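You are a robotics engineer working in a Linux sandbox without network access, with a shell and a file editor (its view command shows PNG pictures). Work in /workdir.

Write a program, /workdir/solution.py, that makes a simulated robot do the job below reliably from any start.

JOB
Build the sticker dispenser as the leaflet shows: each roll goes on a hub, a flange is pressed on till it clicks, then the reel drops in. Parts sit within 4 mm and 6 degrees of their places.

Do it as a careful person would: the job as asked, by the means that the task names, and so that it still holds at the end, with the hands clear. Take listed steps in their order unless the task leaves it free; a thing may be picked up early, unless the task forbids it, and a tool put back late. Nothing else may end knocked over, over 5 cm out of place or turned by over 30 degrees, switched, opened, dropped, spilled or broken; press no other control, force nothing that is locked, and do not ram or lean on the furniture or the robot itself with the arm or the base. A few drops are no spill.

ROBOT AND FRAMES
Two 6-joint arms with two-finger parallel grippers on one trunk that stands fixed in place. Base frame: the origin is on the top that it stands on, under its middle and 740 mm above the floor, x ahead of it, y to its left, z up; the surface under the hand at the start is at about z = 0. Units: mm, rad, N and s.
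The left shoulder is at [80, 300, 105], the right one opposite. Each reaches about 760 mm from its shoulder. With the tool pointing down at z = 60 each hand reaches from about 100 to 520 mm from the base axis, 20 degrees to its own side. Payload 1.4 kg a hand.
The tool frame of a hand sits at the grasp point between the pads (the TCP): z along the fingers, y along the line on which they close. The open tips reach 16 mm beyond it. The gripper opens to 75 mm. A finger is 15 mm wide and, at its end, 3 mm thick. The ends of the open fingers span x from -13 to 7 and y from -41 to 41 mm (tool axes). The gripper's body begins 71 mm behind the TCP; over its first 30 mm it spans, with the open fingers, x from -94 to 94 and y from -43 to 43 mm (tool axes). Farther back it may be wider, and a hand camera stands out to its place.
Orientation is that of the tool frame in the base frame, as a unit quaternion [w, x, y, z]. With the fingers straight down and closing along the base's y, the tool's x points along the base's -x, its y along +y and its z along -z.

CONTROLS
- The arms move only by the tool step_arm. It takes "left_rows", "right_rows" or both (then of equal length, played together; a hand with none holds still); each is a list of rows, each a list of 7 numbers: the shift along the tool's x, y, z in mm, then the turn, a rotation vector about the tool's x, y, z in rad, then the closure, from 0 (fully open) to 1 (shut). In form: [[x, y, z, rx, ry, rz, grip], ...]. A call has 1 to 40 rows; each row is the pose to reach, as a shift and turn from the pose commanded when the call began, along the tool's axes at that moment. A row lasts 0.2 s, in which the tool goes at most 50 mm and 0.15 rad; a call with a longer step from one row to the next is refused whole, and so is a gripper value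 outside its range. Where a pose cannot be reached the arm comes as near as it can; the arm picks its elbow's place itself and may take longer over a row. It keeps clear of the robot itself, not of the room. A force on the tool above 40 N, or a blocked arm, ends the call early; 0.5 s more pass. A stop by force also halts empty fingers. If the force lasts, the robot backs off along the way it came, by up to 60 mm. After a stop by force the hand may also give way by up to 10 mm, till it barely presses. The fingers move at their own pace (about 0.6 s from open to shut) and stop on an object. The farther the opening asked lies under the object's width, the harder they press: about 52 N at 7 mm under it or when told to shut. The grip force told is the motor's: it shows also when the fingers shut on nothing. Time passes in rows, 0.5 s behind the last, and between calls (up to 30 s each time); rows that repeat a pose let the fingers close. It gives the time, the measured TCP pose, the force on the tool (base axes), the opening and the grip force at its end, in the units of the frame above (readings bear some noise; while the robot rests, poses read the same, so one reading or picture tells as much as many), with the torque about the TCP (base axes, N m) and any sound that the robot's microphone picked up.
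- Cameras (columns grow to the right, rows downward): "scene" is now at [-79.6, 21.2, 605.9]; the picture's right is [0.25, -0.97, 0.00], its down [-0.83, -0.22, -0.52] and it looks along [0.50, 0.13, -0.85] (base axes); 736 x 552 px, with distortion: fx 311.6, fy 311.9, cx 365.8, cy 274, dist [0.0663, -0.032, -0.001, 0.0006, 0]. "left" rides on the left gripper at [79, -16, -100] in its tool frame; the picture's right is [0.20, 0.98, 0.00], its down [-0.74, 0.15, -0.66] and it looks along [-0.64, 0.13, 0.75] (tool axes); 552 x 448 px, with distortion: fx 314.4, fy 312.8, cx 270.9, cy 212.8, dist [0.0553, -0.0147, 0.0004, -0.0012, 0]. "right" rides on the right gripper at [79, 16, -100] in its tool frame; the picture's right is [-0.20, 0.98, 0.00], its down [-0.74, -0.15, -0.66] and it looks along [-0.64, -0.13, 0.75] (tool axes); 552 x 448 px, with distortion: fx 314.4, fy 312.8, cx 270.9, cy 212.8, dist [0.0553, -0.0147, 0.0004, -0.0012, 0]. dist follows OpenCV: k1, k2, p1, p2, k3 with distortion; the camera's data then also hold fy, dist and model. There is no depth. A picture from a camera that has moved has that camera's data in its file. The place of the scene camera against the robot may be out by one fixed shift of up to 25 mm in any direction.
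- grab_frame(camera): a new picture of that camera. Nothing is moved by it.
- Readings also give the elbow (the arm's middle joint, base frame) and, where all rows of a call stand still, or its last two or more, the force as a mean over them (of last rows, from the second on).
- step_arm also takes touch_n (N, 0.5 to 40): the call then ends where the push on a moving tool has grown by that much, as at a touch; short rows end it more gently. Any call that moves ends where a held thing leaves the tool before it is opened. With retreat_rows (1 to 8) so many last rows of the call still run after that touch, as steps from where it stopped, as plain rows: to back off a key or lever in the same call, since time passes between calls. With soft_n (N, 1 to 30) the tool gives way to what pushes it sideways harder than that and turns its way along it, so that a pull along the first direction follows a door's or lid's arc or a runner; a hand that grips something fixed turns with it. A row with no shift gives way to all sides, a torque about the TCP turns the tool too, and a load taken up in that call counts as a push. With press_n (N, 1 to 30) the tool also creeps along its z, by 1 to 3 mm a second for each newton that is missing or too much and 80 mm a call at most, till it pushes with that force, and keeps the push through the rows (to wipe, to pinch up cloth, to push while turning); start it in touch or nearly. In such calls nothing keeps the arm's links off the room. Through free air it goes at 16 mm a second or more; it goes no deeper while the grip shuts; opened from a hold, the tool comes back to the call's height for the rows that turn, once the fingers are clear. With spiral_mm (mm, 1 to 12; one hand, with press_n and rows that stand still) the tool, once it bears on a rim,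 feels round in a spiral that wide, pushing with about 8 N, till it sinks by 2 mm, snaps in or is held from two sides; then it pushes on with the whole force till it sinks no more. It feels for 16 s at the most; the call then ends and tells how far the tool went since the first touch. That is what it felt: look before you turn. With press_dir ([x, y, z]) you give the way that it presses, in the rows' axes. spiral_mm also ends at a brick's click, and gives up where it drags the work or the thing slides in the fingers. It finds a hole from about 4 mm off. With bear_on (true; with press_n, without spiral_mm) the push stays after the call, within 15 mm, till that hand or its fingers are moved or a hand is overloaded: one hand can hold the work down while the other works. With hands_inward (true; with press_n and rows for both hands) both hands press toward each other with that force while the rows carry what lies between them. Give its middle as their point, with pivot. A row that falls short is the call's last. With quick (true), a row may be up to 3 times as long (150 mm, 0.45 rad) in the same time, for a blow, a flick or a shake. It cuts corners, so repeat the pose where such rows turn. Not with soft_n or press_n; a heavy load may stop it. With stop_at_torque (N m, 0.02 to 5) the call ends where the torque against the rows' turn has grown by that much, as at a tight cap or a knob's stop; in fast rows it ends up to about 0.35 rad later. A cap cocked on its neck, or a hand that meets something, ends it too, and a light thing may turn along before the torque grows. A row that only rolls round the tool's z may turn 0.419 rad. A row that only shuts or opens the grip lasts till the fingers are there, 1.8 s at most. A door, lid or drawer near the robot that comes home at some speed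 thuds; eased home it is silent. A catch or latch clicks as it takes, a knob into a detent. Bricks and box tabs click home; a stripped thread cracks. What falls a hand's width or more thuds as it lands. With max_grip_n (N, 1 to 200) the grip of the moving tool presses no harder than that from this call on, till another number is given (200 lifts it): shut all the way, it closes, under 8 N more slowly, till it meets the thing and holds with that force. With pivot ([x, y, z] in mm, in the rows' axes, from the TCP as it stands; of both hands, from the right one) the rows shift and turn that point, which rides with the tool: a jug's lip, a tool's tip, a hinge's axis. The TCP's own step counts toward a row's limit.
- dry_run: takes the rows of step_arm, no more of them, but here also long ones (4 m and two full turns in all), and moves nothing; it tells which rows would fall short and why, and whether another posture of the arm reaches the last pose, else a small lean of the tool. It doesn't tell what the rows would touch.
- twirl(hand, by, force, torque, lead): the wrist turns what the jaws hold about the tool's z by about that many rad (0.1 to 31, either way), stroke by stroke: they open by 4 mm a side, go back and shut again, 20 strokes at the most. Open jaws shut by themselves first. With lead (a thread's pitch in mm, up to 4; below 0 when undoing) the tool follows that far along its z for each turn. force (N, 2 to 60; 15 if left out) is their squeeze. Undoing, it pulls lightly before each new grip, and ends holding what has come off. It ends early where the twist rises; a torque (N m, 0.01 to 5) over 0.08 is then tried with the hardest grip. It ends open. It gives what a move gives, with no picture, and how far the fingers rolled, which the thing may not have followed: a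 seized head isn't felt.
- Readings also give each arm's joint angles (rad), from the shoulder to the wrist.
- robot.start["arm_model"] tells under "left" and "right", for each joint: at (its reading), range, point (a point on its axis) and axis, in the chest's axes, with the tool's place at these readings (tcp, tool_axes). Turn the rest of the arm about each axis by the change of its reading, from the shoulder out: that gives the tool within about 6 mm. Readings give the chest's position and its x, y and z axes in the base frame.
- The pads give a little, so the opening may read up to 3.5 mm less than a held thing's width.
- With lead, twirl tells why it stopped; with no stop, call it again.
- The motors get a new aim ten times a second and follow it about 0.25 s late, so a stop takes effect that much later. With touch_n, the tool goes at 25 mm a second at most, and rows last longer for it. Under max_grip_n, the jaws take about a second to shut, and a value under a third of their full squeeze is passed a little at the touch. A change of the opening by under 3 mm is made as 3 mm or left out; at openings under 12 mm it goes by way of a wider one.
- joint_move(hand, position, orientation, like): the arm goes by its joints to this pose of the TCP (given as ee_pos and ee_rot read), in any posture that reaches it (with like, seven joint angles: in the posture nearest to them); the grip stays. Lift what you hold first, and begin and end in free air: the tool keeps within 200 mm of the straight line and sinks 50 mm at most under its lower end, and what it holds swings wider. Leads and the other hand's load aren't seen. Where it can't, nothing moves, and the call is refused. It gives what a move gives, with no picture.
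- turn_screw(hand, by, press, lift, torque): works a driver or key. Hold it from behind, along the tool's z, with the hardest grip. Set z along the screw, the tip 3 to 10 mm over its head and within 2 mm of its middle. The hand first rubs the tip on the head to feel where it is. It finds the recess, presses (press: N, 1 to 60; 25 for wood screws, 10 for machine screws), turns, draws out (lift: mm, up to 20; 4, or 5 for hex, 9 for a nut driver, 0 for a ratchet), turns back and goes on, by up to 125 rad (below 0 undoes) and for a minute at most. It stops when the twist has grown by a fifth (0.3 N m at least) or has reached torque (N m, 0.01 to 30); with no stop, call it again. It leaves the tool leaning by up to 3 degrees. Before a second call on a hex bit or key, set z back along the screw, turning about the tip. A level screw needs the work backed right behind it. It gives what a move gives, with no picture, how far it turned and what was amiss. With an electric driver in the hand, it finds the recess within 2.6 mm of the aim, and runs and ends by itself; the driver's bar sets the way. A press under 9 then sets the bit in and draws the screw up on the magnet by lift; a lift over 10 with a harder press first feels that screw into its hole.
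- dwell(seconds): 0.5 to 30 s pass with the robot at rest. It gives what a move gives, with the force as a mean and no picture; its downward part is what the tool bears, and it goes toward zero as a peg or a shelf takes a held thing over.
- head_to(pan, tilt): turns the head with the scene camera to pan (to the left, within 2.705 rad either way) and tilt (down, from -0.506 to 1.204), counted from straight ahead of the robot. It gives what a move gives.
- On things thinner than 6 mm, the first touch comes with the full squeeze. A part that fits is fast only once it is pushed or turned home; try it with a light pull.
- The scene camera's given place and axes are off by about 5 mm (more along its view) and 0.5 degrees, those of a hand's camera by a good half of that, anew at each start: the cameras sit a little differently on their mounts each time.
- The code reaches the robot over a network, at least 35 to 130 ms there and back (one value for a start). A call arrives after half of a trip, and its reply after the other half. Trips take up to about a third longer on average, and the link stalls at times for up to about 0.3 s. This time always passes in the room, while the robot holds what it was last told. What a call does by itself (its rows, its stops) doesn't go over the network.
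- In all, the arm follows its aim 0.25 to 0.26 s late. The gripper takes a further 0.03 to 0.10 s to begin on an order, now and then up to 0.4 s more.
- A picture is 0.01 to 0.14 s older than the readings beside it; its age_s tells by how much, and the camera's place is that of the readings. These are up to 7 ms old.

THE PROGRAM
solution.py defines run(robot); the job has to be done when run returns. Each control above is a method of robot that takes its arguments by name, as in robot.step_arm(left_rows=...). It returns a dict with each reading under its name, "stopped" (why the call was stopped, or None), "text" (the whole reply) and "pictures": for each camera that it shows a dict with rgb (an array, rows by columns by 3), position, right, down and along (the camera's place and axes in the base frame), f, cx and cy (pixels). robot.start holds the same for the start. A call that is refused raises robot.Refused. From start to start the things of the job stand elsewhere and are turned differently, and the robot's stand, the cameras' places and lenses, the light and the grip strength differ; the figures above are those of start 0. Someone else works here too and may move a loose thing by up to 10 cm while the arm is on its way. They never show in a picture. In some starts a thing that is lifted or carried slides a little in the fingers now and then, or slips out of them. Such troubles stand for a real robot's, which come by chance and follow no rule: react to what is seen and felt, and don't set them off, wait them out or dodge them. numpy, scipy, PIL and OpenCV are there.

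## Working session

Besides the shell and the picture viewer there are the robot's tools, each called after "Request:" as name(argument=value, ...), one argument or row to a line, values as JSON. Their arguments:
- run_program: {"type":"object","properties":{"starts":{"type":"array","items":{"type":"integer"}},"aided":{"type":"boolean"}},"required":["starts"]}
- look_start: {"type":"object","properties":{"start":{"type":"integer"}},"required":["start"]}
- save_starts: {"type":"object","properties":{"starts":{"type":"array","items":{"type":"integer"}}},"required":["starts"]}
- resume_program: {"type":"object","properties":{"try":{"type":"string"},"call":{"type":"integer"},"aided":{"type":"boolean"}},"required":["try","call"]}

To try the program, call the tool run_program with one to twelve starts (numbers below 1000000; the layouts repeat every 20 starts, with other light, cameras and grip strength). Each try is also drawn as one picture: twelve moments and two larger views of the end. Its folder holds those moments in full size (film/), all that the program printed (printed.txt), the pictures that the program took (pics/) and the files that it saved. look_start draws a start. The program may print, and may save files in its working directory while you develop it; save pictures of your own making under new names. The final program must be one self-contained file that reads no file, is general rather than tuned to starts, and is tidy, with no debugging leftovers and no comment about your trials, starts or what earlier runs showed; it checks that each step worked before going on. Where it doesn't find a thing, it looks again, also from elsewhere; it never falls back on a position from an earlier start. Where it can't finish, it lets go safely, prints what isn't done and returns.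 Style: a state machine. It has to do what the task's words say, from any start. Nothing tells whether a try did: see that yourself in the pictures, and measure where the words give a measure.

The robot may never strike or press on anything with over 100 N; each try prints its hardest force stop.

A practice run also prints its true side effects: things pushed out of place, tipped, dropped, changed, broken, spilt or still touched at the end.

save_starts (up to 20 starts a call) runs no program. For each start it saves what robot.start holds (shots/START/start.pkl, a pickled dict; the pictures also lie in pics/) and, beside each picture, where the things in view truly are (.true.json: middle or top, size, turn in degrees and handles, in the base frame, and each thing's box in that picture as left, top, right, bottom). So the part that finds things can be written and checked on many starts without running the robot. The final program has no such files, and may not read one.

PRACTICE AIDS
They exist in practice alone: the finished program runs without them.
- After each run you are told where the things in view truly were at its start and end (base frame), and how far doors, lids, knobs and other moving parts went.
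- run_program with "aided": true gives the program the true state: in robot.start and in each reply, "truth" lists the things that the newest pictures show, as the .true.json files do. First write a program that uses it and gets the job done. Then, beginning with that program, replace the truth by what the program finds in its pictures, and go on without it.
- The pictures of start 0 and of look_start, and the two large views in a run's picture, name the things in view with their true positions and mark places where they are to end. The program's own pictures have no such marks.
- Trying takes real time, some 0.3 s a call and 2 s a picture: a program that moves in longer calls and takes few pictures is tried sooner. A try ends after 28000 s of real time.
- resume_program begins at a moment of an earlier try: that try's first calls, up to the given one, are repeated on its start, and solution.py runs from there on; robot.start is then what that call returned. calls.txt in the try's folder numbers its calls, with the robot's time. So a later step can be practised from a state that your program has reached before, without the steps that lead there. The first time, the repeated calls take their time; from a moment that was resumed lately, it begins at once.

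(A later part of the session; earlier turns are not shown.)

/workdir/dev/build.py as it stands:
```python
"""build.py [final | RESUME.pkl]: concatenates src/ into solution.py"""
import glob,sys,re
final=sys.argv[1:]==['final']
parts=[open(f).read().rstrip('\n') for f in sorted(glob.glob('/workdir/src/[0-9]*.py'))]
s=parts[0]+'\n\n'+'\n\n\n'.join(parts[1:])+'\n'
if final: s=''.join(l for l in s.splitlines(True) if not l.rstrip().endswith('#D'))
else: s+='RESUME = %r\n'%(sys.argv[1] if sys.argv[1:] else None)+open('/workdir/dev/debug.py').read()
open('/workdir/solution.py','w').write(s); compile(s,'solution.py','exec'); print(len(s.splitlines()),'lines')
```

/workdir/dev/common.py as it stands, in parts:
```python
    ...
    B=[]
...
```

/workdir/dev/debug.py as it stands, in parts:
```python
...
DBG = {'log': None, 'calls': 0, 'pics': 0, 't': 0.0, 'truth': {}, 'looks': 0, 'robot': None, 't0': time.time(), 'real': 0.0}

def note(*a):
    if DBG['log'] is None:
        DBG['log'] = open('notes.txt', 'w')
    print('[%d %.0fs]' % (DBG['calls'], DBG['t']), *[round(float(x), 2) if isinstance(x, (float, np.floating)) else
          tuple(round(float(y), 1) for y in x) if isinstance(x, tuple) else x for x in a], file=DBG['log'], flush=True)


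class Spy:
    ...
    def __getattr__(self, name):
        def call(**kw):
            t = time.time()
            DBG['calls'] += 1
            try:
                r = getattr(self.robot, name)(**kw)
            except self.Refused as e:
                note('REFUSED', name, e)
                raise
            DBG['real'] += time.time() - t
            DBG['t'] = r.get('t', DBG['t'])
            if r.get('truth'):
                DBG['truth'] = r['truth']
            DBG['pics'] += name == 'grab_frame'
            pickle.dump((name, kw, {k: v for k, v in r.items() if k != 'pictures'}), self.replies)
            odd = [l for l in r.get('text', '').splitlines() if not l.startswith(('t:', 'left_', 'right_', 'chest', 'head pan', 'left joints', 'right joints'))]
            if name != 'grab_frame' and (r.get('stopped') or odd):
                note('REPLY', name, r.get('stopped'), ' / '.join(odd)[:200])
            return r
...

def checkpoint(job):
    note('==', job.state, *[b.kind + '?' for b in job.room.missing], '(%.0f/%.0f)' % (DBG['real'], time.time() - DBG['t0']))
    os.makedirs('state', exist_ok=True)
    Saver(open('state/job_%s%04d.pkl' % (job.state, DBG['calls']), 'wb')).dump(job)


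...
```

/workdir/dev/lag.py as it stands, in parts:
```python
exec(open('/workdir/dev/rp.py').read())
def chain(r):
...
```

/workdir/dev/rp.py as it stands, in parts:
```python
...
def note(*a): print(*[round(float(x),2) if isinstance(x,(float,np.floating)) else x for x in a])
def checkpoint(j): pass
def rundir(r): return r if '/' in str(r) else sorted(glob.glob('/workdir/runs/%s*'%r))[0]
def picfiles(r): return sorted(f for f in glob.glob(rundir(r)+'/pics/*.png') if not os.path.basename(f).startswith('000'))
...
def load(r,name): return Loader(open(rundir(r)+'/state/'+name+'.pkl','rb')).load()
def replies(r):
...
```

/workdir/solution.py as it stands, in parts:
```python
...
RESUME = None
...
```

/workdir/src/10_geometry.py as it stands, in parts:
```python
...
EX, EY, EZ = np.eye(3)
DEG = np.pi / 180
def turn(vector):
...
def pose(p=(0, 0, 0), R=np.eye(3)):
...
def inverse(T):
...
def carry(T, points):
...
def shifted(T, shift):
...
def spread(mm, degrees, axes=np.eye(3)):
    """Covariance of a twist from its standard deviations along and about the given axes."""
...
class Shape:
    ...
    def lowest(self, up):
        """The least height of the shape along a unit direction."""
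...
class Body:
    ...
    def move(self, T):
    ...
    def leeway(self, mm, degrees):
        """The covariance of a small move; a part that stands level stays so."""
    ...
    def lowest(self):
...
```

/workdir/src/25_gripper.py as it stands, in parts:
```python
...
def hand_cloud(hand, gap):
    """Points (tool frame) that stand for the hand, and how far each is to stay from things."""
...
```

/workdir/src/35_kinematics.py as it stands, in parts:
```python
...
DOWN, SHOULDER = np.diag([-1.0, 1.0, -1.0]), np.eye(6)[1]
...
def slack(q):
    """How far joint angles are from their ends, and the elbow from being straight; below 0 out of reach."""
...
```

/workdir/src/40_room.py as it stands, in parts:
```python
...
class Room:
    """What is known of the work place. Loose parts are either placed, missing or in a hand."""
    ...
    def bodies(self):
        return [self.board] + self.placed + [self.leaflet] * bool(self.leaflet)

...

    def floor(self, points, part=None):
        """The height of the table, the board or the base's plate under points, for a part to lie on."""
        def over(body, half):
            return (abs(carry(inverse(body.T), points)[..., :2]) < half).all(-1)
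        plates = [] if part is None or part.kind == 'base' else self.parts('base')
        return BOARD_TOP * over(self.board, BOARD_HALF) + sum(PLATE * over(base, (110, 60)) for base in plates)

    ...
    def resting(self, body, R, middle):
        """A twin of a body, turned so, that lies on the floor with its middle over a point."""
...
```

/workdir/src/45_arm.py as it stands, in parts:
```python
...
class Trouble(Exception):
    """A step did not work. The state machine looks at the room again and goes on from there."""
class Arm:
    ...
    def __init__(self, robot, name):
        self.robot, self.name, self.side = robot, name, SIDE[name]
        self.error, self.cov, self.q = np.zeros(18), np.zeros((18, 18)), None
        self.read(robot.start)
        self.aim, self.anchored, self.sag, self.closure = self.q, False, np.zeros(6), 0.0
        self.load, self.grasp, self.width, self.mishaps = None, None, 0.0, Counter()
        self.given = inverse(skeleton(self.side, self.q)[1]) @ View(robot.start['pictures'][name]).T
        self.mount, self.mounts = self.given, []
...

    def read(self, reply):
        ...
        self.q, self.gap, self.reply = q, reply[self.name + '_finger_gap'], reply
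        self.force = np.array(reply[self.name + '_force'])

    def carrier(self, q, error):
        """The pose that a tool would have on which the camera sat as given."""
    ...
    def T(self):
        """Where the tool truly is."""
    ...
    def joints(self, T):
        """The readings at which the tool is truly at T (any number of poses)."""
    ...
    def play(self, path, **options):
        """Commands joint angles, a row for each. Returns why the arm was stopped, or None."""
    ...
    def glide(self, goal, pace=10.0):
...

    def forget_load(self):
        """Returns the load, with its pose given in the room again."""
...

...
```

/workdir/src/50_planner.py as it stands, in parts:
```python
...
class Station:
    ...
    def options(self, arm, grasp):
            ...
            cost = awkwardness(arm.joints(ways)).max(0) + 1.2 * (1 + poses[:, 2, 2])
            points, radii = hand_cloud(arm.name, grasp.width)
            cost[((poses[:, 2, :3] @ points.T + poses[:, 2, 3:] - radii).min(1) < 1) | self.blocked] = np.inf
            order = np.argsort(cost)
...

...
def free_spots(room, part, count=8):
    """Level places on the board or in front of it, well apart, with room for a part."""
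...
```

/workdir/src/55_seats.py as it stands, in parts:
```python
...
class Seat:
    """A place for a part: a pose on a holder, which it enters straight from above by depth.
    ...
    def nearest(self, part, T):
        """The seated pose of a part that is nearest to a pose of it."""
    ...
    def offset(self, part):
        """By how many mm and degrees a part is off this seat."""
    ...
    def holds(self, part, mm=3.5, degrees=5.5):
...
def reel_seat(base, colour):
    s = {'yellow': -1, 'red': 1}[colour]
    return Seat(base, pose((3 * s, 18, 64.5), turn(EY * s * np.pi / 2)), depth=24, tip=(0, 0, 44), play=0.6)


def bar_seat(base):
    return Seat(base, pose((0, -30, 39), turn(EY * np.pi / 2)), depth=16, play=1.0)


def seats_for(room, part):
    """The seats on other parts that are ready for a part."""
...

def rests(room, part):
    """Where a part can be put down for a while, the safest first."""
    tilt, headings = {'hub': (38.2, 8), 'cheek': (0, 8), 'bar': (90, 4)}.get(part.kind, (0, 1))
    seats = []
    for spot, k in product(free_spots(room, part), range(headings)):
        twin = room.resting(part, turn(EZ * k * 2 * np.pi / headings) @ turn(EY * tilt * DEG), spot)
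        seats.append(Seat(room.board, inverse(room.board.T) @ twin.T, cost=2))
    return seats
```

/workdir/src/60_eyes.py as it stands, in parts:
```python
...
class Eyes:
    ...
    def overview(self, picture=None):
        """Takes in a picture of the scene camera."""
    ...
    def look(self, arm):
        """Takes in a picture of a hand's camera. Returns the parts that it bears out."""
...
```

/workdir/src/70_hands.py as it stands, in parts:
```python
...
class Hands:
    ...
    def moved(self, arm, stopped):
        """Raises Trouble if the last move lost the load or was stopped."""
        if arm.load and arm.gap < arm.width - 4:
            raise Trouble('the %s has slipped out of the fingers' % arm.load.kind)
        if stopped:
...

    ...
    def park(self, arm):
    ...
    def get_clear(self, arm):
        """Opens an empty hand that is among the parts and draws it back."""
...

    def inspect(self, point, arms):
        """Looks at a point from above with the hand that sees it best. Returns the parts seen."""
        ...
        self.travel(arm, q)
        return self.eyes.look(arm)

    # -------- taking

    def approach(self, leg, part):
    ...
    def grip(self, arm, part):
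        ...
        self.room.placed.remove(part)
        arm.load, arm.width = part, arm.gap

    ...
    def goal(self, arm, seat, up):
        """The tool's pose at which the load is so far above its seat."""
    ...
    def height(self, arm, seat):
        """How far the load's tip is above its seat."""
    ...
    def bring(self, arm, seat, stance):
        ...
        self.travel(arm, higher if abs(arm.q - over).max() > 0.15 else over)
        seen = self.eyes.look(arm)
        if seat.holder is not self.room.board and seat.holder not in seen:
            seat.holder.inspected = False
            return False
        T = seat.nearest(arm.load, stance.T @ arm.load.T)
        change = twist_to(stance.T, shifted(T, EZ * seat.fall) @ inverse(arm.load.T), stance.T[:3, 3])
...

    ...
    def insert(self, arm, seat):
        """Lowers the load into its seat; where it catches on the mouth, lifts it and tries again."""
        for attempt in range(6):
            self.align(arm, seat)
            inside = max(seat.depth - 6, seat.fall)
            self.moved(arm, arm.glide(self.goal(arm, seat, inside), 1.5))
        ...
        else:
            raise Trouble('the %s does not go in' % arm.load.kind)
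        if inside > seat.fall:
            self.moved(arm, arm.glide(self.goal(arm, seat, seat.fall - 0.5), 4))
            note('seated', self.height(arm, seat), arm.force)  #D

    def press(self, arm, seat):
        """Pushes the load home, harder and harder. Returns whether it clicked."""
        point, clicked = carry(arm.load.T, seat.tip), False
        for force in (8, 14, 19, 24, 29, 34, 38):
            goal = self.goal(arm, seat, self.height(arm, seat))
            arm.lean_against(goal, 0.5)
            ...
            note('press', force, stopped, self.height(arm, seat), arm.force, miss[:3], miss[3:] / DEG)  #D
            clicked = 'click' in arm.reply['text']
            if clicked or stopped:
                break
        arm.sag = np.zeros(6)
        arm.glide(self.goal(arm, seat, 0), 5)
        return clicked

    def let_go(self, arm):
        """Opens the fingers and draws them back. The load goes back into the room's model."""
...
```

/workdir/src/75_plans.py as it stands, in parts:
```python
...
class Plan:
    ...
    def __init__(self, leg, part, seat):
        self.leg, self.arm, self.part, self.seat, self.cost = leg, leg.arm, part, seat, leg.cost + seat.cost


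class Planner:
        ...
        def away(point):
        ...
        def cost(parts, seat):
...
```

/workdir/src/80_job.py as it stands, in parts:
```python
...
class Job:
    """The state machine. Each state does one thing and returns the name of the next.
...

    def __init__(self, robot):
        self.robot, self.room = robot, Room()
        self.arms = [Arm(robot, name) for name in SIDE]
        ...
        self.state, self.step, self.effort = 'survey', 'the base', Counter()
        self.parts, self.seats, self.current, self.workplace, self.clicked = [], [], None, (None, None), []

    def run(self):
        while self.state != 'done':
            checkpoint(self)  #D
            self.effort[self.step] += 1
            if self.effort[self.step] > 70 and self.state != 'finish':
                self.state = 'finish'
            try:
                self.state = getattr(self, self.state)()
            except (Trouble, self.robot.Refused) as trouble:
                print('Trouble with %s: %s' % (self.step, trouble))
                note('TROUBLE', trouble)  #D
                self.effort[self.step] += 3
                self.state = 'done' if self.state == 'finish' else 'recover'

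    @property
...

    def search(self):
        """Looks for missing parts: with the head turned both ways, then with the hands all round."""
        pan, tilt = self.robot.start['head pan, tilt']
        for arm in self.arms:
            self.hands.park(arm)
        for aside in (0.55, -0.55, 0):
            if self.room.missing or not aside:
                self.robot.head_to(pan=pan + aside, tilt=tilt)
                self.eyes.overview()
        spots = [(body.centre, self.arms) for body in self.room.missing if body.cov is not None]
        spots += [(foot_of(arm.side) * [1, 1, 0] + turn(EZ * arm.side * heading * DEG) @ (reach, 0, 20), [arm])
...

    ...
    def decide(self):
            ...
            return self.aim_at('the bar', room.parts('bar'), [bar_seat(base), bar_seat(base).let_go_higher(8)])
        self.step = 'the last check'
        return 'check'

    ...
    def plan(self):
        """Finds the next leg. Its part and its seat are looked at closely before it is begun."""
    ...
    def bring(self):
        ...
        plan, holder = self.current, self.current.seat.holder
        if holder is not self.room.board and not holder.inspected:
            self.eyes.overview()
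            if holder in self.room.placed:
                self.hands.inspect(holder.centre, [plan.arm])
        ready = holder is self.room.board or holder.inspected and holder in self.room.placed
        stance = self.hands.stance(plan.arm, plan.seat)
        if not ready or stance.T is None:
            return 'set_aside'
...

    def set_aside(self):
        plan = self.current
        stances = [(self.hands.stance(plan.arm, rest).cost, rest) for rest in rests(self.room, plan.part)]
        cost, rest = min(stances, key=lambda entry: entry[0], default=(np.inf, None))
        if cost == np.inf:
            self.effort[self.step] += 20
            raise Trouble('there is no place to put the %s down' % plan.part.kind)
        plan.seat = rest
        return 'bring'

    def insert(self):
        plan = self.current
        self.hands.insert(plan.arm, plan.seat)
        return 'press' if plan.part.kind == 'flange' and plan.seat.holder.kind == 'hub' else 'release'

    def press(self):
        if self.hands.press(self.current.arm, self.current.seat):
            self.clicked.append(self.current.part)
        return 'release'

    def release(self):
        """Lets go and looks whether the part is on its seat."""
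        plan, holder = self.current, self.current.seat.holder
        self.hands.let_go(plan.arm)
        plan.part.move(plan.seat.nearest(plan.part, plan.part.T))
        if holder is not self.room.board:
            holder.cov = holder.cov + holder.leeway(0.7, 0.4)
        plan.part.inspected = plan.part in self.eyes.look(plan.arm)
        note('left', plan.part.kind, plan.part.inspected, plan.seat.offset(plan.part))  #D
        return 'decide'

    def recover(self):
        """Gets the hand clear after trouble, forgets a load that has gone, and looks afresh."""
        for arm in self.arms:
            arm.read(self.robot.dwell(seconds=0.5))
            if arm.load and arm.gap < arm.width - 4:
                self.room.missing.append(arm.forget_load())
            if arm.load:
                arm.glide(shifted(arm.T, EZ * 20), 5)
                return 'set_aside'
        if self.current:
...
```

```bash
cd /workdir && python3 - <<'E'
import re
def sub(f,a,b):
    s=open(f).read(); assert a in s,(f,a); open(f,'w').write(s.replace(a,b,1))
sub('src/45_arm.py',"""        self.force = np.array(reply[self.name + '_force'])
""","""        self.force = np.array(reply[self.name + '_force'])
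        self.clicked |= any(word in reply.get('text', '') for word in ('snap', 'click'))
""")
sub('src/45_arm.py',"""self.error, self.cov, self.q = np.zeros(18), np.zeros((18, 18)), None""","""self.error, self.cov, self.q, self.clicked = np.zeros(18), np.zeros((18, 18)), None, False""")
sub('src/70_hands.py',"""        seen = self.eyes.look(arm)
        if seat.holder is not self.room.board and seat.holder not in seen:
            seat.holder.inspected = False
            return False
""","""        self.eyes.look(arm)
        if not self.room.is_sure_of(seat.holder):
            return False
""")
sub('src/70_hands.py',"""        point, clicked = carry(arm.load.T, seat.tip), False
        for force in (8, 14, 19, 24, 29, 34, 38):
            goal""","""        point = carry(arm.load.T, seat.tip)
        for force in (9, 16, 21, 25, 28, 31, 34, 37, 40):
            goal""")
sub('src/70_hands.py',"""            clicked = 'click' in arm.reply['text']
            if clicked or stopped:
                break
        arm.sag = np.zeros(6)
        arm.glide(self.goal(arm, seat, 0), 5)
        return clicked""","""            if arm.clicked or stopped:
                break
        arm.sag = np.zeros(6)
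        arm.glide(self.goal(arm, seat, 0), 5)
        return arm.clicked""")
sub('src/70_hands.py',"""        arm.load, arm.width = part, arm.gap""","""        arm.load, arm.width, arm.clicked = part, arm.gap, False""")
sub('src/40_room.py',"""    def floor(self""","""    def is_sure_of(self, body):
        \"\"\"Whether a hand's camera has seen a thing where the model has it.\"\"\"
        return body is self.board or body.inspected and body in self.placed

    def floor(self""")
sub('src/80_job.py',"""        if holder is not self.room.board and not holder.inspected:
            self.eyes.overview()
            if holder in self.room.placed:
                self.hands.inspect(holder.centre, [plan.arm])
        ready = holder is self.room.board or holder.inspected and holder in self.room.placed
        stance = self.hands.stance(plan.arm, plan.seat)
        if not ready or stance.T is None:""","""        if not self.room.is_sure_of(holder):
            self.eyes.overview()
            if holder in self.room.placed:
                self.hands.inspect(holder.centre, [plan.arm])
        stance = self.hands.stance(plan.arm, plan.seat)
        if not self.room.is_sure_of(holder) or stance.T is None:""")
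sub('src/50_planner.py',"""            points, radii = hand_cloud(arm.name, grasp.width)
            cost[""","""            cost += (1.5 if self.taking else 4) * np.maximum(poses[:, 2, :3] @ arm.mount[:3, 2] + 0.5, 0)
            points, radii = hand_cloud(arm.name, grasp.width)
            cost[""")
sub('dev/debug.py',"""'left joints', 'right joints'))]""","""'left joints', 'right joints', 'stops so far'))]""")
sub('dev/debug.py',"""            DBG['pics'] += name""","""            if DBG['calls'] > 700 + DBG.get('c0', 0):
                raise SystemError('too many calls')
            DBG['pics'] += name""")
E
cat > dev/sub.py <<'E'
def sub(f,a,b):
    f='/workdir/src/'+f if not f.startswith(('dev','/')) else f
    import glob
    if not f.endswith('.py'): f=glob.glob(f+'*.py')[0]
    s=open(f).read(); assert s.count(a)>=1,(f,a); assert s.count(a)==1,('many',f,a); open(f,'w').write(s.replace(a,b,1))
E
python3 dev/build.py; python3 - <<'E'
import pickle
f=open('/workdir/runs/011_start3/replies.pkl','rb')
for i in range(118): n,kw,r=pickle.load(f)
print(r['text'][-300:]); print(r['truth'] if 'truth' in r else None)
E
```

```text
2303 lines
taken
[{'name': 'dispenser base', 'centre': [390.0, 221.0, 52.0], 'size': [220.0, 120.0, 85.0], 'yaw': -70.0, 'tilt': 0, 'foot_top_z': [9.0, 94.0]}, {'name': 'side cheek', 'centre': [419.0, 139.0, 55.0], 'size': [10.0, 90.0, 79.0], 'yaw': -70.0, 'tilt': 0, 'foot_top_z': [15.0, 94.0]}, {'name': 'reel hub', 'centre': [335.0, 414.0, 55.0], 'size': [58.0, 58.0, 88.0], 'yaw': 89.0, 'tilt': 0, 'foot_top_z': [11.0, 99.0]}, {'name': 'yellow sticker roll', 'centre': [334.0, 414.0, 54.0], 'size': [54.0, 54.0, 42.0], 'yaw': -121.0, 'tilt': 0, 'foot_top_z': [33.0, 75.0]}, {'name': 'side cheek', 'centre': [361.0, 303.0, 55.0], 'size': [10.0, 90.0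, 79.0], 'yaw': -70.0, 'tilt': 0, 'foot_top_z': [15.0, 94.0]}, {'name': 'reel hub', 'centre': [335.0, 45.0, 55.0], 'size': [58.0, 58.0, 88.0], 'yaw': 90.0, 'tilt': 0, 'foot_top_z': [11.0, 99.0]}, {'name': 'red sticker roll', 'centre': [453.0, 557.0, 30.0], 'size': [54.0, 54.0, 42.0], 'yaw': -63.0, 'tilt': 0, 'foot_top_z': [9.0, 51.0]}, {'name': 'peel bar', 'centre': [254.0, 230.0, 23.0], 'size': [200.0, 16.0, 16.0], 'yaw': -90.0, 'tilt': 11, 'foot_top_z': [13.0, 32.0]}, {'name': 'reel flange', 'centre': [335.0, 414.0, 83.0], 'size': [58.0, 58.0, 12.0], 'yaw': 113.0, 'tilt': 0, 'foot_top_z': [77.0, 89.0]}, {'name': 'reel flange', 'centre': [133.0, 16.0, 6.0], 'size': [58.0, 58.0, 12.0], 'yaw': -41.0, 'tilt': 0, 'foot_top_z': [0.0, 12.0]}, {'name': 'green work board', 'centre': [355.0, 230.0, 12.0], 'size': [680.0, 280.0, 23.0], 'yaw': -90.0, 'tilt': 0, 'foot_top_z': [0.0, 23.0]}, {'name': 'sticker dispenser leaflet', 'centre': [626.0, 237.0, 133.0], 'size': [420.0, 193.0, 265.0], 'yaw': -89.0, 'tilt': 0, 'foot_top_z': [0.0, 265.0]}, {'name': 'yellow t-shirt', 'centre': [329.0, -328.0, 32.0], 'corners': [[212.0, -375.0, 8.0], [285.0, -427.0, 2.0], [429.0, -257.0, 4.0], [380.0, -227.0, 4.0]], 'top_z': 111.0, 'own_corners': [[325.0, -249.0, 1.0], [333.0, -321.0, 1.0], [231.0, -377.0, 1.0], [406.0, -273.0, 1.0]], 'lies_open': 0.2, 'neck': [307.0, -412.0, 5.0]}, {'name': 'duster', 'centre': [282.0, 795.0, 20.0], 'corners': [[186.0, 831.0, 3.0], [235.0, 716.0, 1.0], [401.0, 763.0, 24.0], [281.0, 907.0, 14.0]], 'top_z': 64.0, 'own_corners': [[341.0, 818.0, 1.0], [401.0, 763.0, 24.0], [206.0, 748.0, 1.0], [282.0, 895.0, 1.0]], 'lies_open': 0.23}]
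```

```bash
cd /workdir && ls runs/011_start3 | head -20; tail -5 runs/011_start3/calls.txt | cut -c1-200; grep -n "== press" runs/011_start3/notes.txt runs/011_start9/notes.txt; ls runs/011_start3/state | grep press; python3 dev/build.py runs/011_start3/state/job_press0106.pkl; grep -n RESUME solution.py
```

```text
calls.txt
film
film.png
notes.txt
pics
printed.txt
replies.pkl
solution.py
state
157 311.8 s step_arm
158 312.9 s dwell
159 315.0 s step_arm
160 324.0 s step_arm
161 324.8 s joint_move
runs/011_start3/notes.txt:125:[106 179s] == press (153/188)
runs/011_start9/notes.txt:121:[106 182s] == press (155/193)
job_press0106.pkl
2303 lines
2195:RESUME = 'runs/011_start3/state/job_press0106.pkl'
2293:        if RESUME:
2294:            job = Loader(open(RESUME, 'rb')).load()
2295:            DBG['calls'] = int(RESUME[-8:-4])
```

```bash
cd /workdir && sed -i "s#(sys.argv\[1\] if sys.argv\[1:\] else None)#(os.path.abspath(sys.argv[1]) if sys.argv[1:] else None)#; s#^import glob,sys,re#import glob,sys,re,os#" dev/build.py && python3 - <<'E'
exec(open('/workdir/dev/sub.py').read())
sub('dev/debug.py',"""            DBG['calls'] = int(RESUME[-8:-4])""","""            DBG['calls'] = DBG['c0'] = int(RESUME[-8:-4])
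            for arm in job.arms:
                for k, v in DEFAULTS.items():
                    arm.__dict__.setdefault(k, v)""")
sub('dev/debug.py',"""def note(*a):""","""DEFAULTS = {'clicked': False}


def note(*a):""")
E
python3 dev/build.py runs/011_start3/state/job_press0106.pkl
```

```text
2309 lines
```

Request:
resume_program(
  try="011_start3",
  call=106,
  aided=true,
)

```text
start 3: the program ran to its end; ended at 421 s after 160 calls; force stops 0; side effects: none; picture: runs/012_start3/film.png
truly, at the start (base frame, mm): dispenser base middle [390.0, 221.0, 52.0], turned -70.0 degrees; side cheek middle [440.0, 430.0, 49.0], turned 180.0 degrees; reel hub middle [335.0, 415.0, 55.0], turned 90.0 degrees; yellow sticker roll middle [396.0, -105.0, 30.0], turned 165.0 degrees; side cheek middle [440.0, 30.0, 49.0], turned 180.0 degrees; reel hub middle [335.0, 45.0, 55.0], turned 90.0 degrees; red sticker roll middle [453.0, 557.0, 30.0], turned -63.0 degrees; peel bar middle [254.0, 230.0, 23.0], turned -90.0 degrees; reel flange middle [57.0, 481.0, 6.0], turned -171.0 degrees; reel flange middle [133.0, 16.0, 6.0], turned -41.0 degrees; yellow t-shirt middle [329.0, -328.0, 32.0], its own corners (two of the hem, then the upper outer ends) [[325.0, -249.0, 1.0], [333.0, -321.0, 1.0], [231.0, -377.0, 1.0], [406.0, -273.0, 1.0]], the middle of its top edge [307.0, -412.0, 5.0], 20% lying open; duster middle [282.0, 795.0, 20.0], its own corners [[341.0, 818.0, 1.0], [401.0, 763.0, 24.0], [206.0, 748.0, 1.0], [282.0, 895.0, 1.0]], 23% lying open; green work board middle [355.0, 230.0, 12.0], turned -90.0 degrees
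truly, at the end (base frame, mm): dispenser base middle [390.0, 221.0, 52.0], turned -70.0 degrees; side cheek middle [420.0, 139.0, 55.0], turned -70.0 degrees; reel hub middle [391.0, 271.0, 74.0], turned -161.0 degrees; yellow sticker roll middle [391.0, 272.0, 73.0], turned 20.0 degrees; side cheek middle [361.0, 303.0, 55.0], turned -70.0 degrees; reel hub middle [424.0, 182.0, 74.0], turned 20.0 degrees; red sticker roll middle [424.0, 183.0, 73.0], turned 21.0 degrees; peel bar middle [362.0, 212.0, 49.0], turned -70.0 degrees; reel flange middle [382.0, 298.0, 74.0], turned -161.0 degrees; reel flange middle [433.0, 156.0, 74.0], turned -160.0 degrees; duster middle [282.0, 795.0, 20.0], its own corners [[341.0, 818.0, 1.0], [401.0, 763.0, 24.0], [206.0, 748.0, 1.0], [282.0, 895.0, 1.0]], 23% lying open; yellow t-shirt middle [329.0, -328.0, 32.0], its own corners (two of the hem, then the upper outer ends) [[325.0, -249.0, 1.0], [333.0, -321.0, 1.0], [231.0, -377.0, 1.0], [406.0, -273.0, 1.0]], the middle of its top edge [307.0, -412.0, 5.0], 20% lying open
calls 266 t 420.9 real 296/455
```

View /workdir/runs/012_start3/film.png

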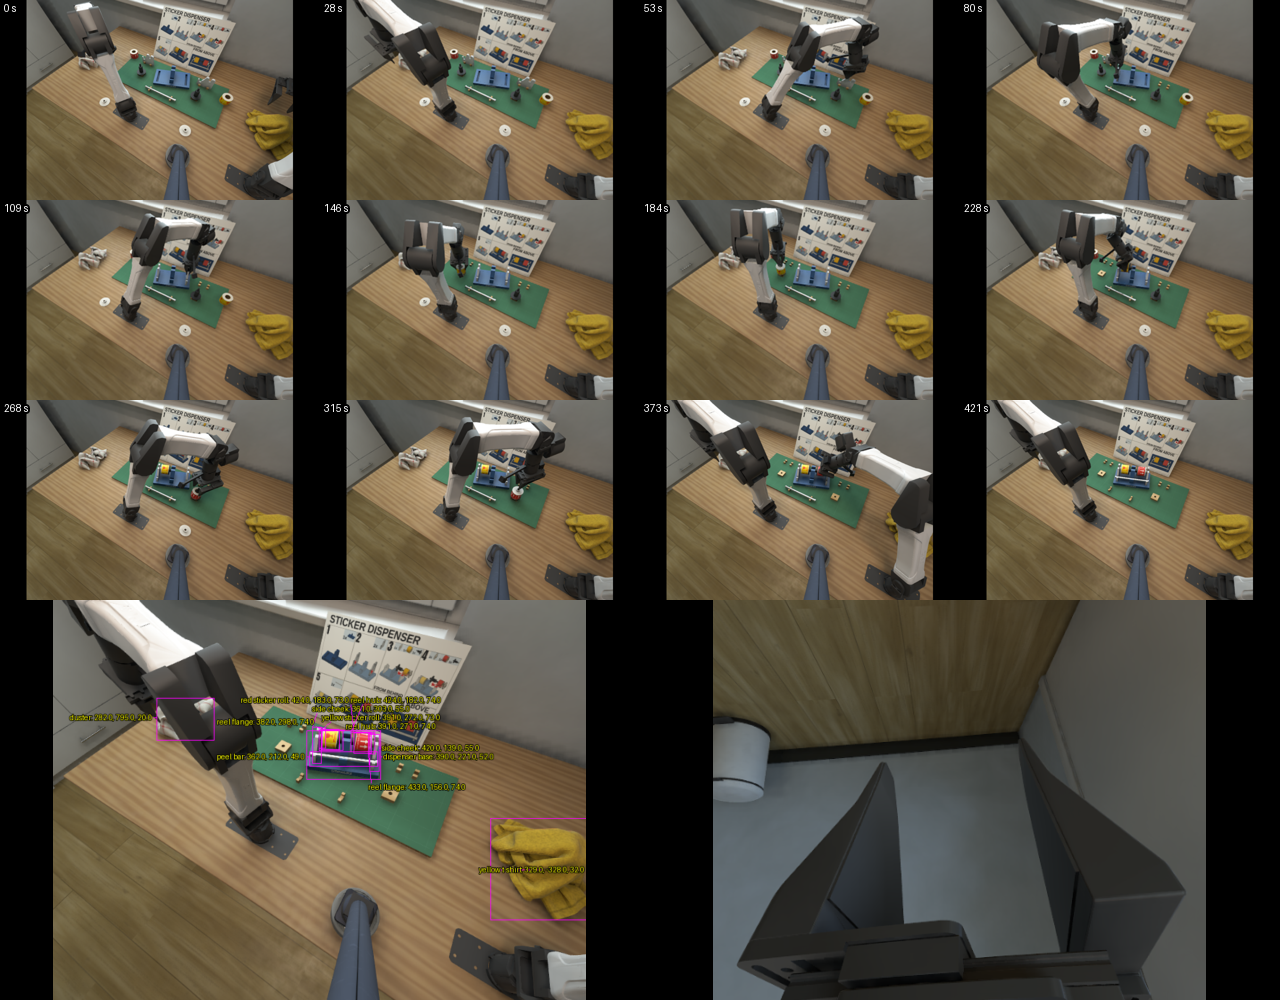

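```bash
cd /workdir && cat > dev/n.sh <<'E'
#!/bin/bash
# n.sh RUN: the main lines of the notes
grep -v "  look\|travel\|overview\|align\|take miss\|== \(decide\|plan\|take\|bring\|insert\|release\|press\)\|at grasp\|\] bring" /workdir/runs/$1*/notes.txt | cut -c1-${2:-150}
E
chmod +x dev/n.sh; dev/n.sh 012
```

```text
[107 180s] press 9 None 0.07 [-0.6 -0.8  6.5] [ 1.  -0.3  0.8] [-0.  -0.2 -0.1]
[108 181s] press 16 None -1.05 [-3.5 -1.  10.2] [0.9 0.  1.1] [-0.  -0.5 -0. ]
[109 182s] press 21 None -1.55 [-1.1 -0.9 15.3] [0.6 0.2 0.5] [-0.  -0.3  0.1]
[110 184s] press 25 None -2.47 [-2.2 -1.7 18.2] [ 1.5 -0.3  0.9] [ 0.  -0.2 -0.3]
[111 184s] press 28 None -2.75 [-1.9 -0.1 23. ] [0.9 0.7 0.3] [-0.  -0.2  0.2]
[112 186s] REPLY step_arm None heard: snap
[112 186s] press 31 None -4.38 [ 1.5  0.7 26.4] [ 3.4 -0.2  1.6] [-0.  -0.6 -0.1]
[116 191s] left flange True (0.7, 0.2)
[117 191s] PLAN the yellow reel | hub [353.2 427.9  54.8] left lean 54 cost 7.36 to [422.8 243.   73.3] base
[122 202s] gap 52.1 54 23.4
[138 228s] entered 0 17.22 of 24 [ 0.3 -0.7  0.1]
[139 230s] seated -1.62 [0.3 0.7 0.7]
[142 233s] left hub True (1.3, 0.3)
[143 233s] workplaces [20.9 36. ]
[143 233s] PLAN the red roll | red [471.2 571.8  29.7] left lean -12 cost 4.46 to [352.1  58.9  33. ] hub
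[147 246s] gap 53.3 54 23.6
[156 260s] entered 0 57.52 of 66.0 [ 1.7 -1.4  0. ]
[157 264s] seated -0.11 [ 1.7 -2.2  3.1]
[160 268s] left red True (1.8, 0.3)
[164 272s] PLAN the flange on the red roll | flange [149.3  29.4   6. ] left lean -12 cost 7.9 to [352.1  58.6  76.9] hub
[171 281s] gap 18.3 20 60.0
[189 298s] entered 0 15.05 of 22.0 [ 1.6 -1.7  1.1]
[190 300s] seated 0.83 [ 2.7 -0.4  2.5]
[191 301s] press 9 None 0.22 [ 2.9 -2.9  9.2] [ 1.3 -0.2  0.6] [-0.  -0.1  0. ]
[192 303s] press 16 None -1.05 [ 0.   0.4 13.1] [ 0.9 -0.8  1.3] [-0.3 -0.3 -0.1]
[193 304s] press 21 None -1.79 [-2.1  3.3 16.3] [ 1.2 -0.5  0.7] [-0.1 -0.2  0.1]
[194 306s] press 25 None -2.15 [-1.3  1.1 20.9] [ 1.3 -0.5  0.4] [-0.1 -0.3 -0. ]
[195 307s] press 28 None -3.71 [-1.1  1.  23.4] [ 1.6 -1.8  1.6] [-0.2 -0.5 -0.1]
[196 308s] REPLY step_arm None heard: snap
[196 308s] press 31 None -9.34 [-2.   2.  24.1] [ 3.1 -2.1  5.6] [-0.9 -1.   0.1]
[200 315s] left flange True (0.9, 0.2)
[201 315s] PLAN the red reel | hub [351.9  58.4  54.7] right lean 54 cost 8.49 to [425.4 238.3  73.3] base
[208 332s] gap 52.1 54 23.3
[233 366s] entered 0 17.43 of 24 [-1.1 -0.4 -1.6]
[234 368s] seated -0.22 [6.6 7.9 2.5]
[237 372s] left hub True (1.1, 1.1)
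[238 372s] PLAN the bar | bar [270.2 243.6  23. ] left lean 90 cost 6.27 to [379.2 223.4  47.8] base
[246 393s] gap 10.8 11 60.5
[260 409s] entered 0 7.42 of 16 [ 1.6 -2.3  0.7]
[261 411s] seated 2.46 [-2.8  0.6  5.9]
[264 414s] left bar True (3.2, 0.4)
[265 414s] == check (292/451)
[265 414s] == finish (292/451)
[266 421s] END real 296/455
```

```bash
cd /workdir && ls runs/012_start3/film; python3 - <<'E'
import cv2,glob,numpy as np
fs=sorted(glob.glob('/workdir/runs/012_start3/film/*'))
for f in fs[-3:]: print(f,cv2.imread(f).shape)
im=cv2.imread([f for f in fs if 'scene' in f or True][-3])
E
python3 dev/v.py 012 -s 1.25 264 142 | cut -c1-250
```

```text
00_0s.png
01_28s.png
02_53s.png
03_80s.png
04_109s.png
05_146s.png
06_184s.png
07_228s.png
08_268s.png
09_315s.png
10_373s.png
11_421s.png
/workdir/runs/012_start3/film/09_315s.png (400, 640, 3)
/workdir/runs/012_start3/film/10_373s.png (400, 640, 3)
/workdir/runs/012_start3/film/11_421s.png (400, 640, 3)
264 0.6s base+(0.65 0.68 0.86) bar+(0.85 0.80 0.89)
142 0.6s base+(0.36 0.68 0.98) hub+(0.94 0.68 0.93) hub+(0.49 0.62 0.77)
```

View /workdir/pics/a.png

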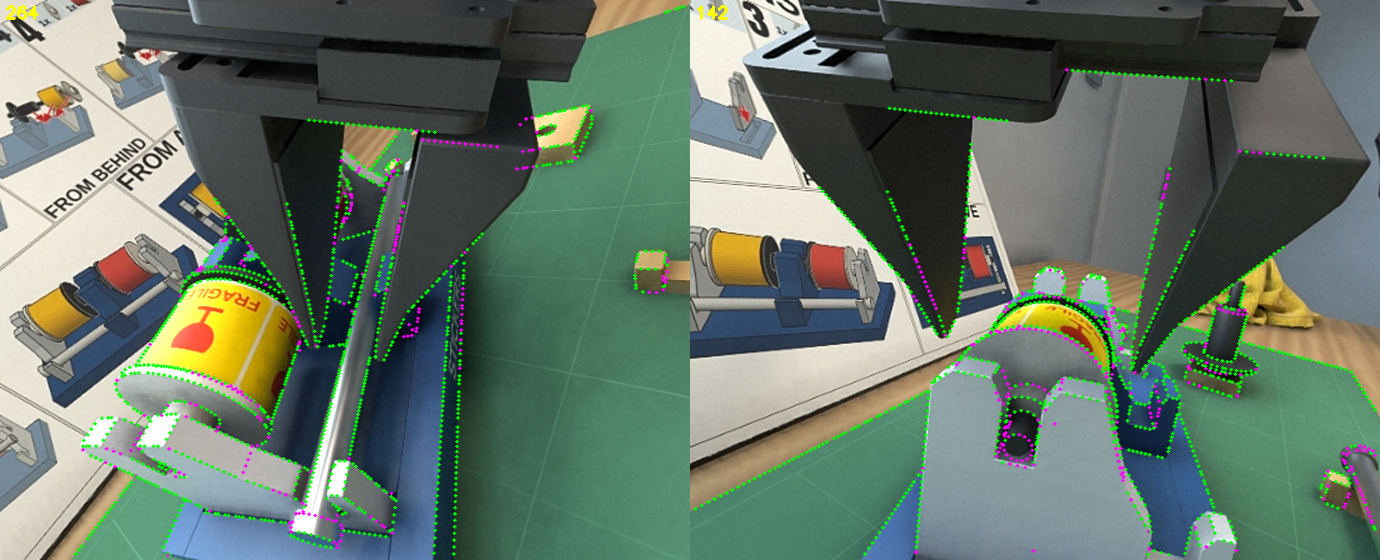

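```bash
cd /workdir && python3 - <<'E'
exec(open('/workdir/dev/sub.py').read())
sub('40',"""        return [self.board] + self.placed + [self.leaflet] * bool(self.leaflet)""",
"""        return [body for body in [self.board, *self.placed, self.leaflet] if body]""")
sub('55',"pose((3 * s, 18, 64.5)","pose((3 * s, 18, 64.8)")
sub('55',"pose((0, -30, 39), turn","pose((0, -30, 39.5), turn")
sub('55','''def rests(room, part):
    """Where a part can be put down for a while, the safest first."""
    tilt, headings = {'hub': (38.2, 8), 'cheek': (0, 8), 'bar': (90, 4)}.get(part.kind, (0, 1))
    seats = []
    for spot, k in product(free_spots(room, part), range(headings)):
        twin = room.resting(part, turn(EZ * k * 2 * np.pi / headings) @ turn(EY * tilt * DEG), spot)
        seats.append(Seat(room.board, inverse(room.board.T) @ twin.T, cost=2))
    return seats''','''def rests(room, part, attitude=None):
    """Where a part can be put down for a while, the safest first: as it stays put, or else in a given attitude."""
    tilt, headings = {'hub': (38.2, 8), 'cheek': (0, 8), 'bar': (90, 4)}.get(part.kind, (0, 1))
    attitude, headings = (turn(EY * tilt * DEG), headings) if attitude is None else (attitude, 8)
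    seats = []
    for spot, k in product(free_spots(room, part), range(headings)):
        twin = room.resting(part, turn(EZ * k * 2 * np.pi / headings) @ attitude, spot)
        seats.append(Seat(room.board, inverse(room.board.T) @ twin.T, cost=2))
    return seats''')
sub('70',"""            raise Trouble('the %s has slipped out of the fingers' % arm.load.kind)""","""            raise Trouble('the %s has slipped in the fingers' % arm.load.kind)""")
sub('70',"""            self.eyes.look(arm)
            miss = arm.miss(self.goal(arm, seat, seat.depth + 3), tip)""","""            self.eyes.look(arm)
            if not self.room.is_sure_of(seat.holder):
                raise Trouble('the %s is no longer where it was' % seat.holder.kind)
            miss = arm.miss(self.goal(arm, seat, seat.depth + 3), tip)""")
sub('70',"""        else:
            raise Trouble('the %s does not go in' % arm.load.kind)
        if inside > seat.fall:
            self.moved(arm, arm.glide(self.goal(arm, seat, seat.fall - 0.5), 4))
            note('seated', self.height(arm, seat), arm.force)  #D
""","""        else:
            return False
        if inside > seat.fall:
            self.moved(arm, arm.glide(self.goal(arm, seat, seat.fall - 0.5), 4))
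            note('seated', self.height(arm, seat), arm.force)  #D
        return True
""")
sub('70','''lifts it and tries again."""''','''lifts it and tries again.

        Returns whether it went in.
        """''')
s=open('src/80_job.py').read()
a=s.index('    def set_aside(self):'); 
s=s[:a]+'''    def set_aside(self):
        """Makes a free place the goal of the load: one on which it stays put or, failing that, any."""
        plan = self.current
        for attitude in (None, DOWN @ plan.part.T[:3, :3]):
            stances = [(self.hands.stance(plan.arm, rest).cost, rest) for rest in rests(self.room, plan.part, attitude)]
            cost, rest = min(stances, key=lambda entry: entry[0], default=(np.inf, None))
            if cost < np.inf:
                plan.seat = rest
                return 'bring'
        return 'lower'

    def lower(self):
        """The last resort with a load: it is set on whatever lies under it."""
        arm = self.current.arm
        arm.lower_load()
        self.hands.let_go(arm)
        self.current.part.inspected = False
        return 'decide'

    def insert(self):
        plan = self.current
        if not self.hands.insert(plan.arm, plan.seat):
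            plan.arm.mishaps[plan.leg.grasp] += 2
            return 'set_aside' if plan.seat.depth else 'lower'
        return 'press' if plan.part.kind == 'flange' and plan.seat.holder.kind == 'hub' else 'release'

    def press(self):
        if self.hands.press(self.current.arm, self.current.seat):
            self.clicked.append(self.current.part)
        return 'release'

    def release(self):
        """Lets go and looks whether the part is on its seat."""
        plan, holder = self.current, self.current.seat.holder
        self.hands.let_go(plan.arm)
        plan.part.move(plan.seat.nearest(plan.part, plan.part.T))
        if holder is not self.room.board:
            holder.cov = holder.cov + holder.leeway(0.7, 0.4)
        plan.part.inspected = plan.part in self.eyes.look(plan.arm) and plan.seat.holds(plan.part)
        note('left', plan.part.kind, plan.part.inspected, plan.seat.offset(plan.part), truth(self.room, plan.part))  #D
        return 'decide'

    def recover(self):
        """Gets the hands clear after trouble, forgets a load that has gone, and looks afresh."""
        reply, plan = self.robot.dwell(seconds=1.5), self.current
        for arm in self.arms:
            arm.read(reply)
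            if arm.load and arm.gap < 4:
                self.room.missing.append(arm.forget_load())
        if plan:
            plan.troubles += 1
            plan.arm.mishaps[plan.leg.grasp] += 0.7
        if plan and plan.arm.load:
            if plan.troubles > 5:
                return 'lower'
            self.hands.back_off(plan.arm)
            return 'bring' if plan.troubles < 3 else 'set_aside'
        for arm in self.arms:
            self.hands.get_clear(arm)
            self.hands.park(arm)
        self.eyes.overview()
        return 'search' if self.room.missing else 'decide'

    # -------- ending

    def check(self):
        """Doubts the reels and the bar once more, so that each has to be seen on its seat again."""
        if self.checked:
            self.step = None
            return 'finish'
        self.checked, base = True, self.base
        for part in [part for part in base.riders if part.kind != 'cheek']:
            base.riders.remove(part)
            self.room.placed.append(part)
            part.inspected, part.cov = False, spread(1.5, 1.5)
        self.hands.inspect(base.centre, self.arms)
        note('checked', *[(p.kind, p.inspected, np.array(seats_for(self.room, p)[0].offset(p)), truth(self.room, p)) for p in self.room.placed if p is not base and seats_for(self.room, p)])  #D
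        return 'decide'

    def finish(self):
        """Takes the hands away."""
        for arm in self.arms:
            self.hands.get_clear(arm)
            self.hands.park(arm)
        return 'done'


def run(robot):
    Job(robot).run()
'''
open('src/80_job.py','w').write(s)
sub('80','''        self.parts, self.seats, self.current, self.workplace, self.clicked = [], [], None, (None, None), []

    def run(self):
        while self.state != 'done':
            checkpoint(self)  #D
            self.effort[self.step] += 1
            if self.effort[self.step] > 70 and self.state != 'finish':
                self.state = 'finish'
            try:
                self.state = getattr(self, self.state)()
            except (Trouble, self.robot.Refused) as trouble:
                print('Trouble with %s: %s' % (self.step, trouble))
                note('TROUBLE', trouble)  #D
                self.effort[self.step] += 3
                self.state = 'done' if self.state == 'finish' else 'recover'
''','''        self.parts, self.seats, self.current, self.workplace = [], [], None, (None, None)
        self.clicked, self.checked = [], False

    def run(self):
        while self.state != 'done':
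            checkpoint(self)  #D
            self.effort[self.step] += 1
            overdue = self.effort[self.step] - self.PATIENCE
            if overdue > 0 and not any(arm.load for arm in self.arms):
                self.state = 'finish'
            elif overdue > 20:
                self.state = 'lower'
            try:
                self.state = getattr(self, self.state)()
            except (Trouble, self.robot.Refused) as trouble:
                print('Trouble with %s: %s.' % (self.step, trouble))
                note('TROUBLE', trouble)  #D
                self.effort[self.step] += 3
                self.state = 'done' if self.state == 'finish' and overdue > 0 or overdue > 40 else 'recover'
        print('Not done: %s and the steps after it.' % self.step if self.step else 'The dispenser is built.')
''')
sub('80','''    def __init__(self, robot):
        self.robot, self.room = robot, Room()''','''    PATIENCE = 80

    def __init__(self, robot):
        self.robot, self.room = robot, Room()''')
sub('80','''        self.eyes.overview()
        for arm, block in zip''','''        self.eyes.overview()
        self.look_around(lambda: not self.room.board)
        if not self.room.board:
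            return 'finish'
        for arm, block in zip''')
sub('80','''    def search(self):
        """Looks for missing parts: with the head turned both ways, then with the hands all round."""
        pan, tilt = self.robot.start['head pan, tilt']
        for arm in self.arms:
            self.hands.park(arm)
        for aside in (0.55, -0.55, 0):
            if self.room.missing or not aside:
                self.robot.head_to(pan=pan + aside, tilt=tilt)
                self.eyes.overview()
''','''    def look_around(self, needed):
        """Turns the head both ways for as long as is needed, and back."""
        pan, tilt = self.robot.start['head pan, tilt']
        for aside in (0.55, -0.55, 0) if needed() else ():
            if needed() or not aside:
                self.robot.head_to(pan=pan + aside, tilt=tilt)
                self.eyes.overview()

    def search(self):
        """Looks for missing parts: with the head turned both ways, then with the hands all round."""
        for arm in self.arms:
            self.hands.park(arm)
        self.look_around(lambda: self.room.missing)
''')
sub('80',"""        self.step = 'the last check'
        return 'check'""","""        return 'check'""")
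sub('75',"""leg.cost + seat.cost
""","""leg.cost + seat.cost
        self.troubles = 0
""")
sub('70','''    def inspect(self''','''    def back_off(self, arm):
        """Raises a laden hand that is among the parts, and looks how the load sits in it."""
        arm.width = arm.gap
        if arm.load.twin(arm.T @ arm.load.T).lowest() < 110:
            arm.glide(shifted(arm.T, EZ * 25), 5)
        self.eyes.look(arm)

    def inspect(self''')
sub('45','''    def forget_load(self):''','''    def lower_load(self):
        """Goes straight down, as far as the arm reaches, till the load touches something."""
        drop = self.load.twin(self.T @ self.load.T).lowest() + 5
        path = self.joints(np.array([shifted(self.T, -EZ * down) for down in np.arange(0, max(drop, 1), 5)]))
        self.play([q for q in path if slack(q) > 0], touch_n=12)

    def forget_load(self):''')
sub('dev/debug.py','''def checkpoint(job):''','''NAMES = {'cheek': 'side cheek', 'hub': 'reel hub', 'yellow': 'yellow sticker roll', 'red': 'red sticker roll', 'flange': 'reel flange', 'bar': 'peel bar'}


def truth(room, part):
    """The part's true centre less the model's, both against the base, in the base's axes."""
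    try:
        base = room.parts('base')[0]
        tb = next(t for t in DBG['truth'] if t['name'] == 'dispenser base')
        mine = carry(inverse(base.T), part.centre) - base.shape.middle
        R = turn(EZ * tb['yaw'] * DEG)
        all_ = [(np.array(t['centre']) - tb['centre']) @ R for t in DBG['truth'] if t['name'] == NAMES[part.kind]]
        best = min(all_, key=lambda p: np.linalg.norm(p - mine))
        return 'true %s err %s' % (best + base.shape.middle, best - mine)
    except Exception:
        return ''


def checkpoint(job):''')
sub('dev/debug.py',"""tuple(round(float(y), 1) for y in x) if isinstance(x, tuple) else x""","""tuple(round(float(y), 1) if isinstance(y, float) else y for y in x) if isinstance(x, tuple) else x""")
sub('dev/rp.py',"def checkpoint(j): pass","def checkpoint(j): pass\ndef truth(*a): return ''") if False else None
E
python3 dev/build.py
```

```text
2390 lines
```

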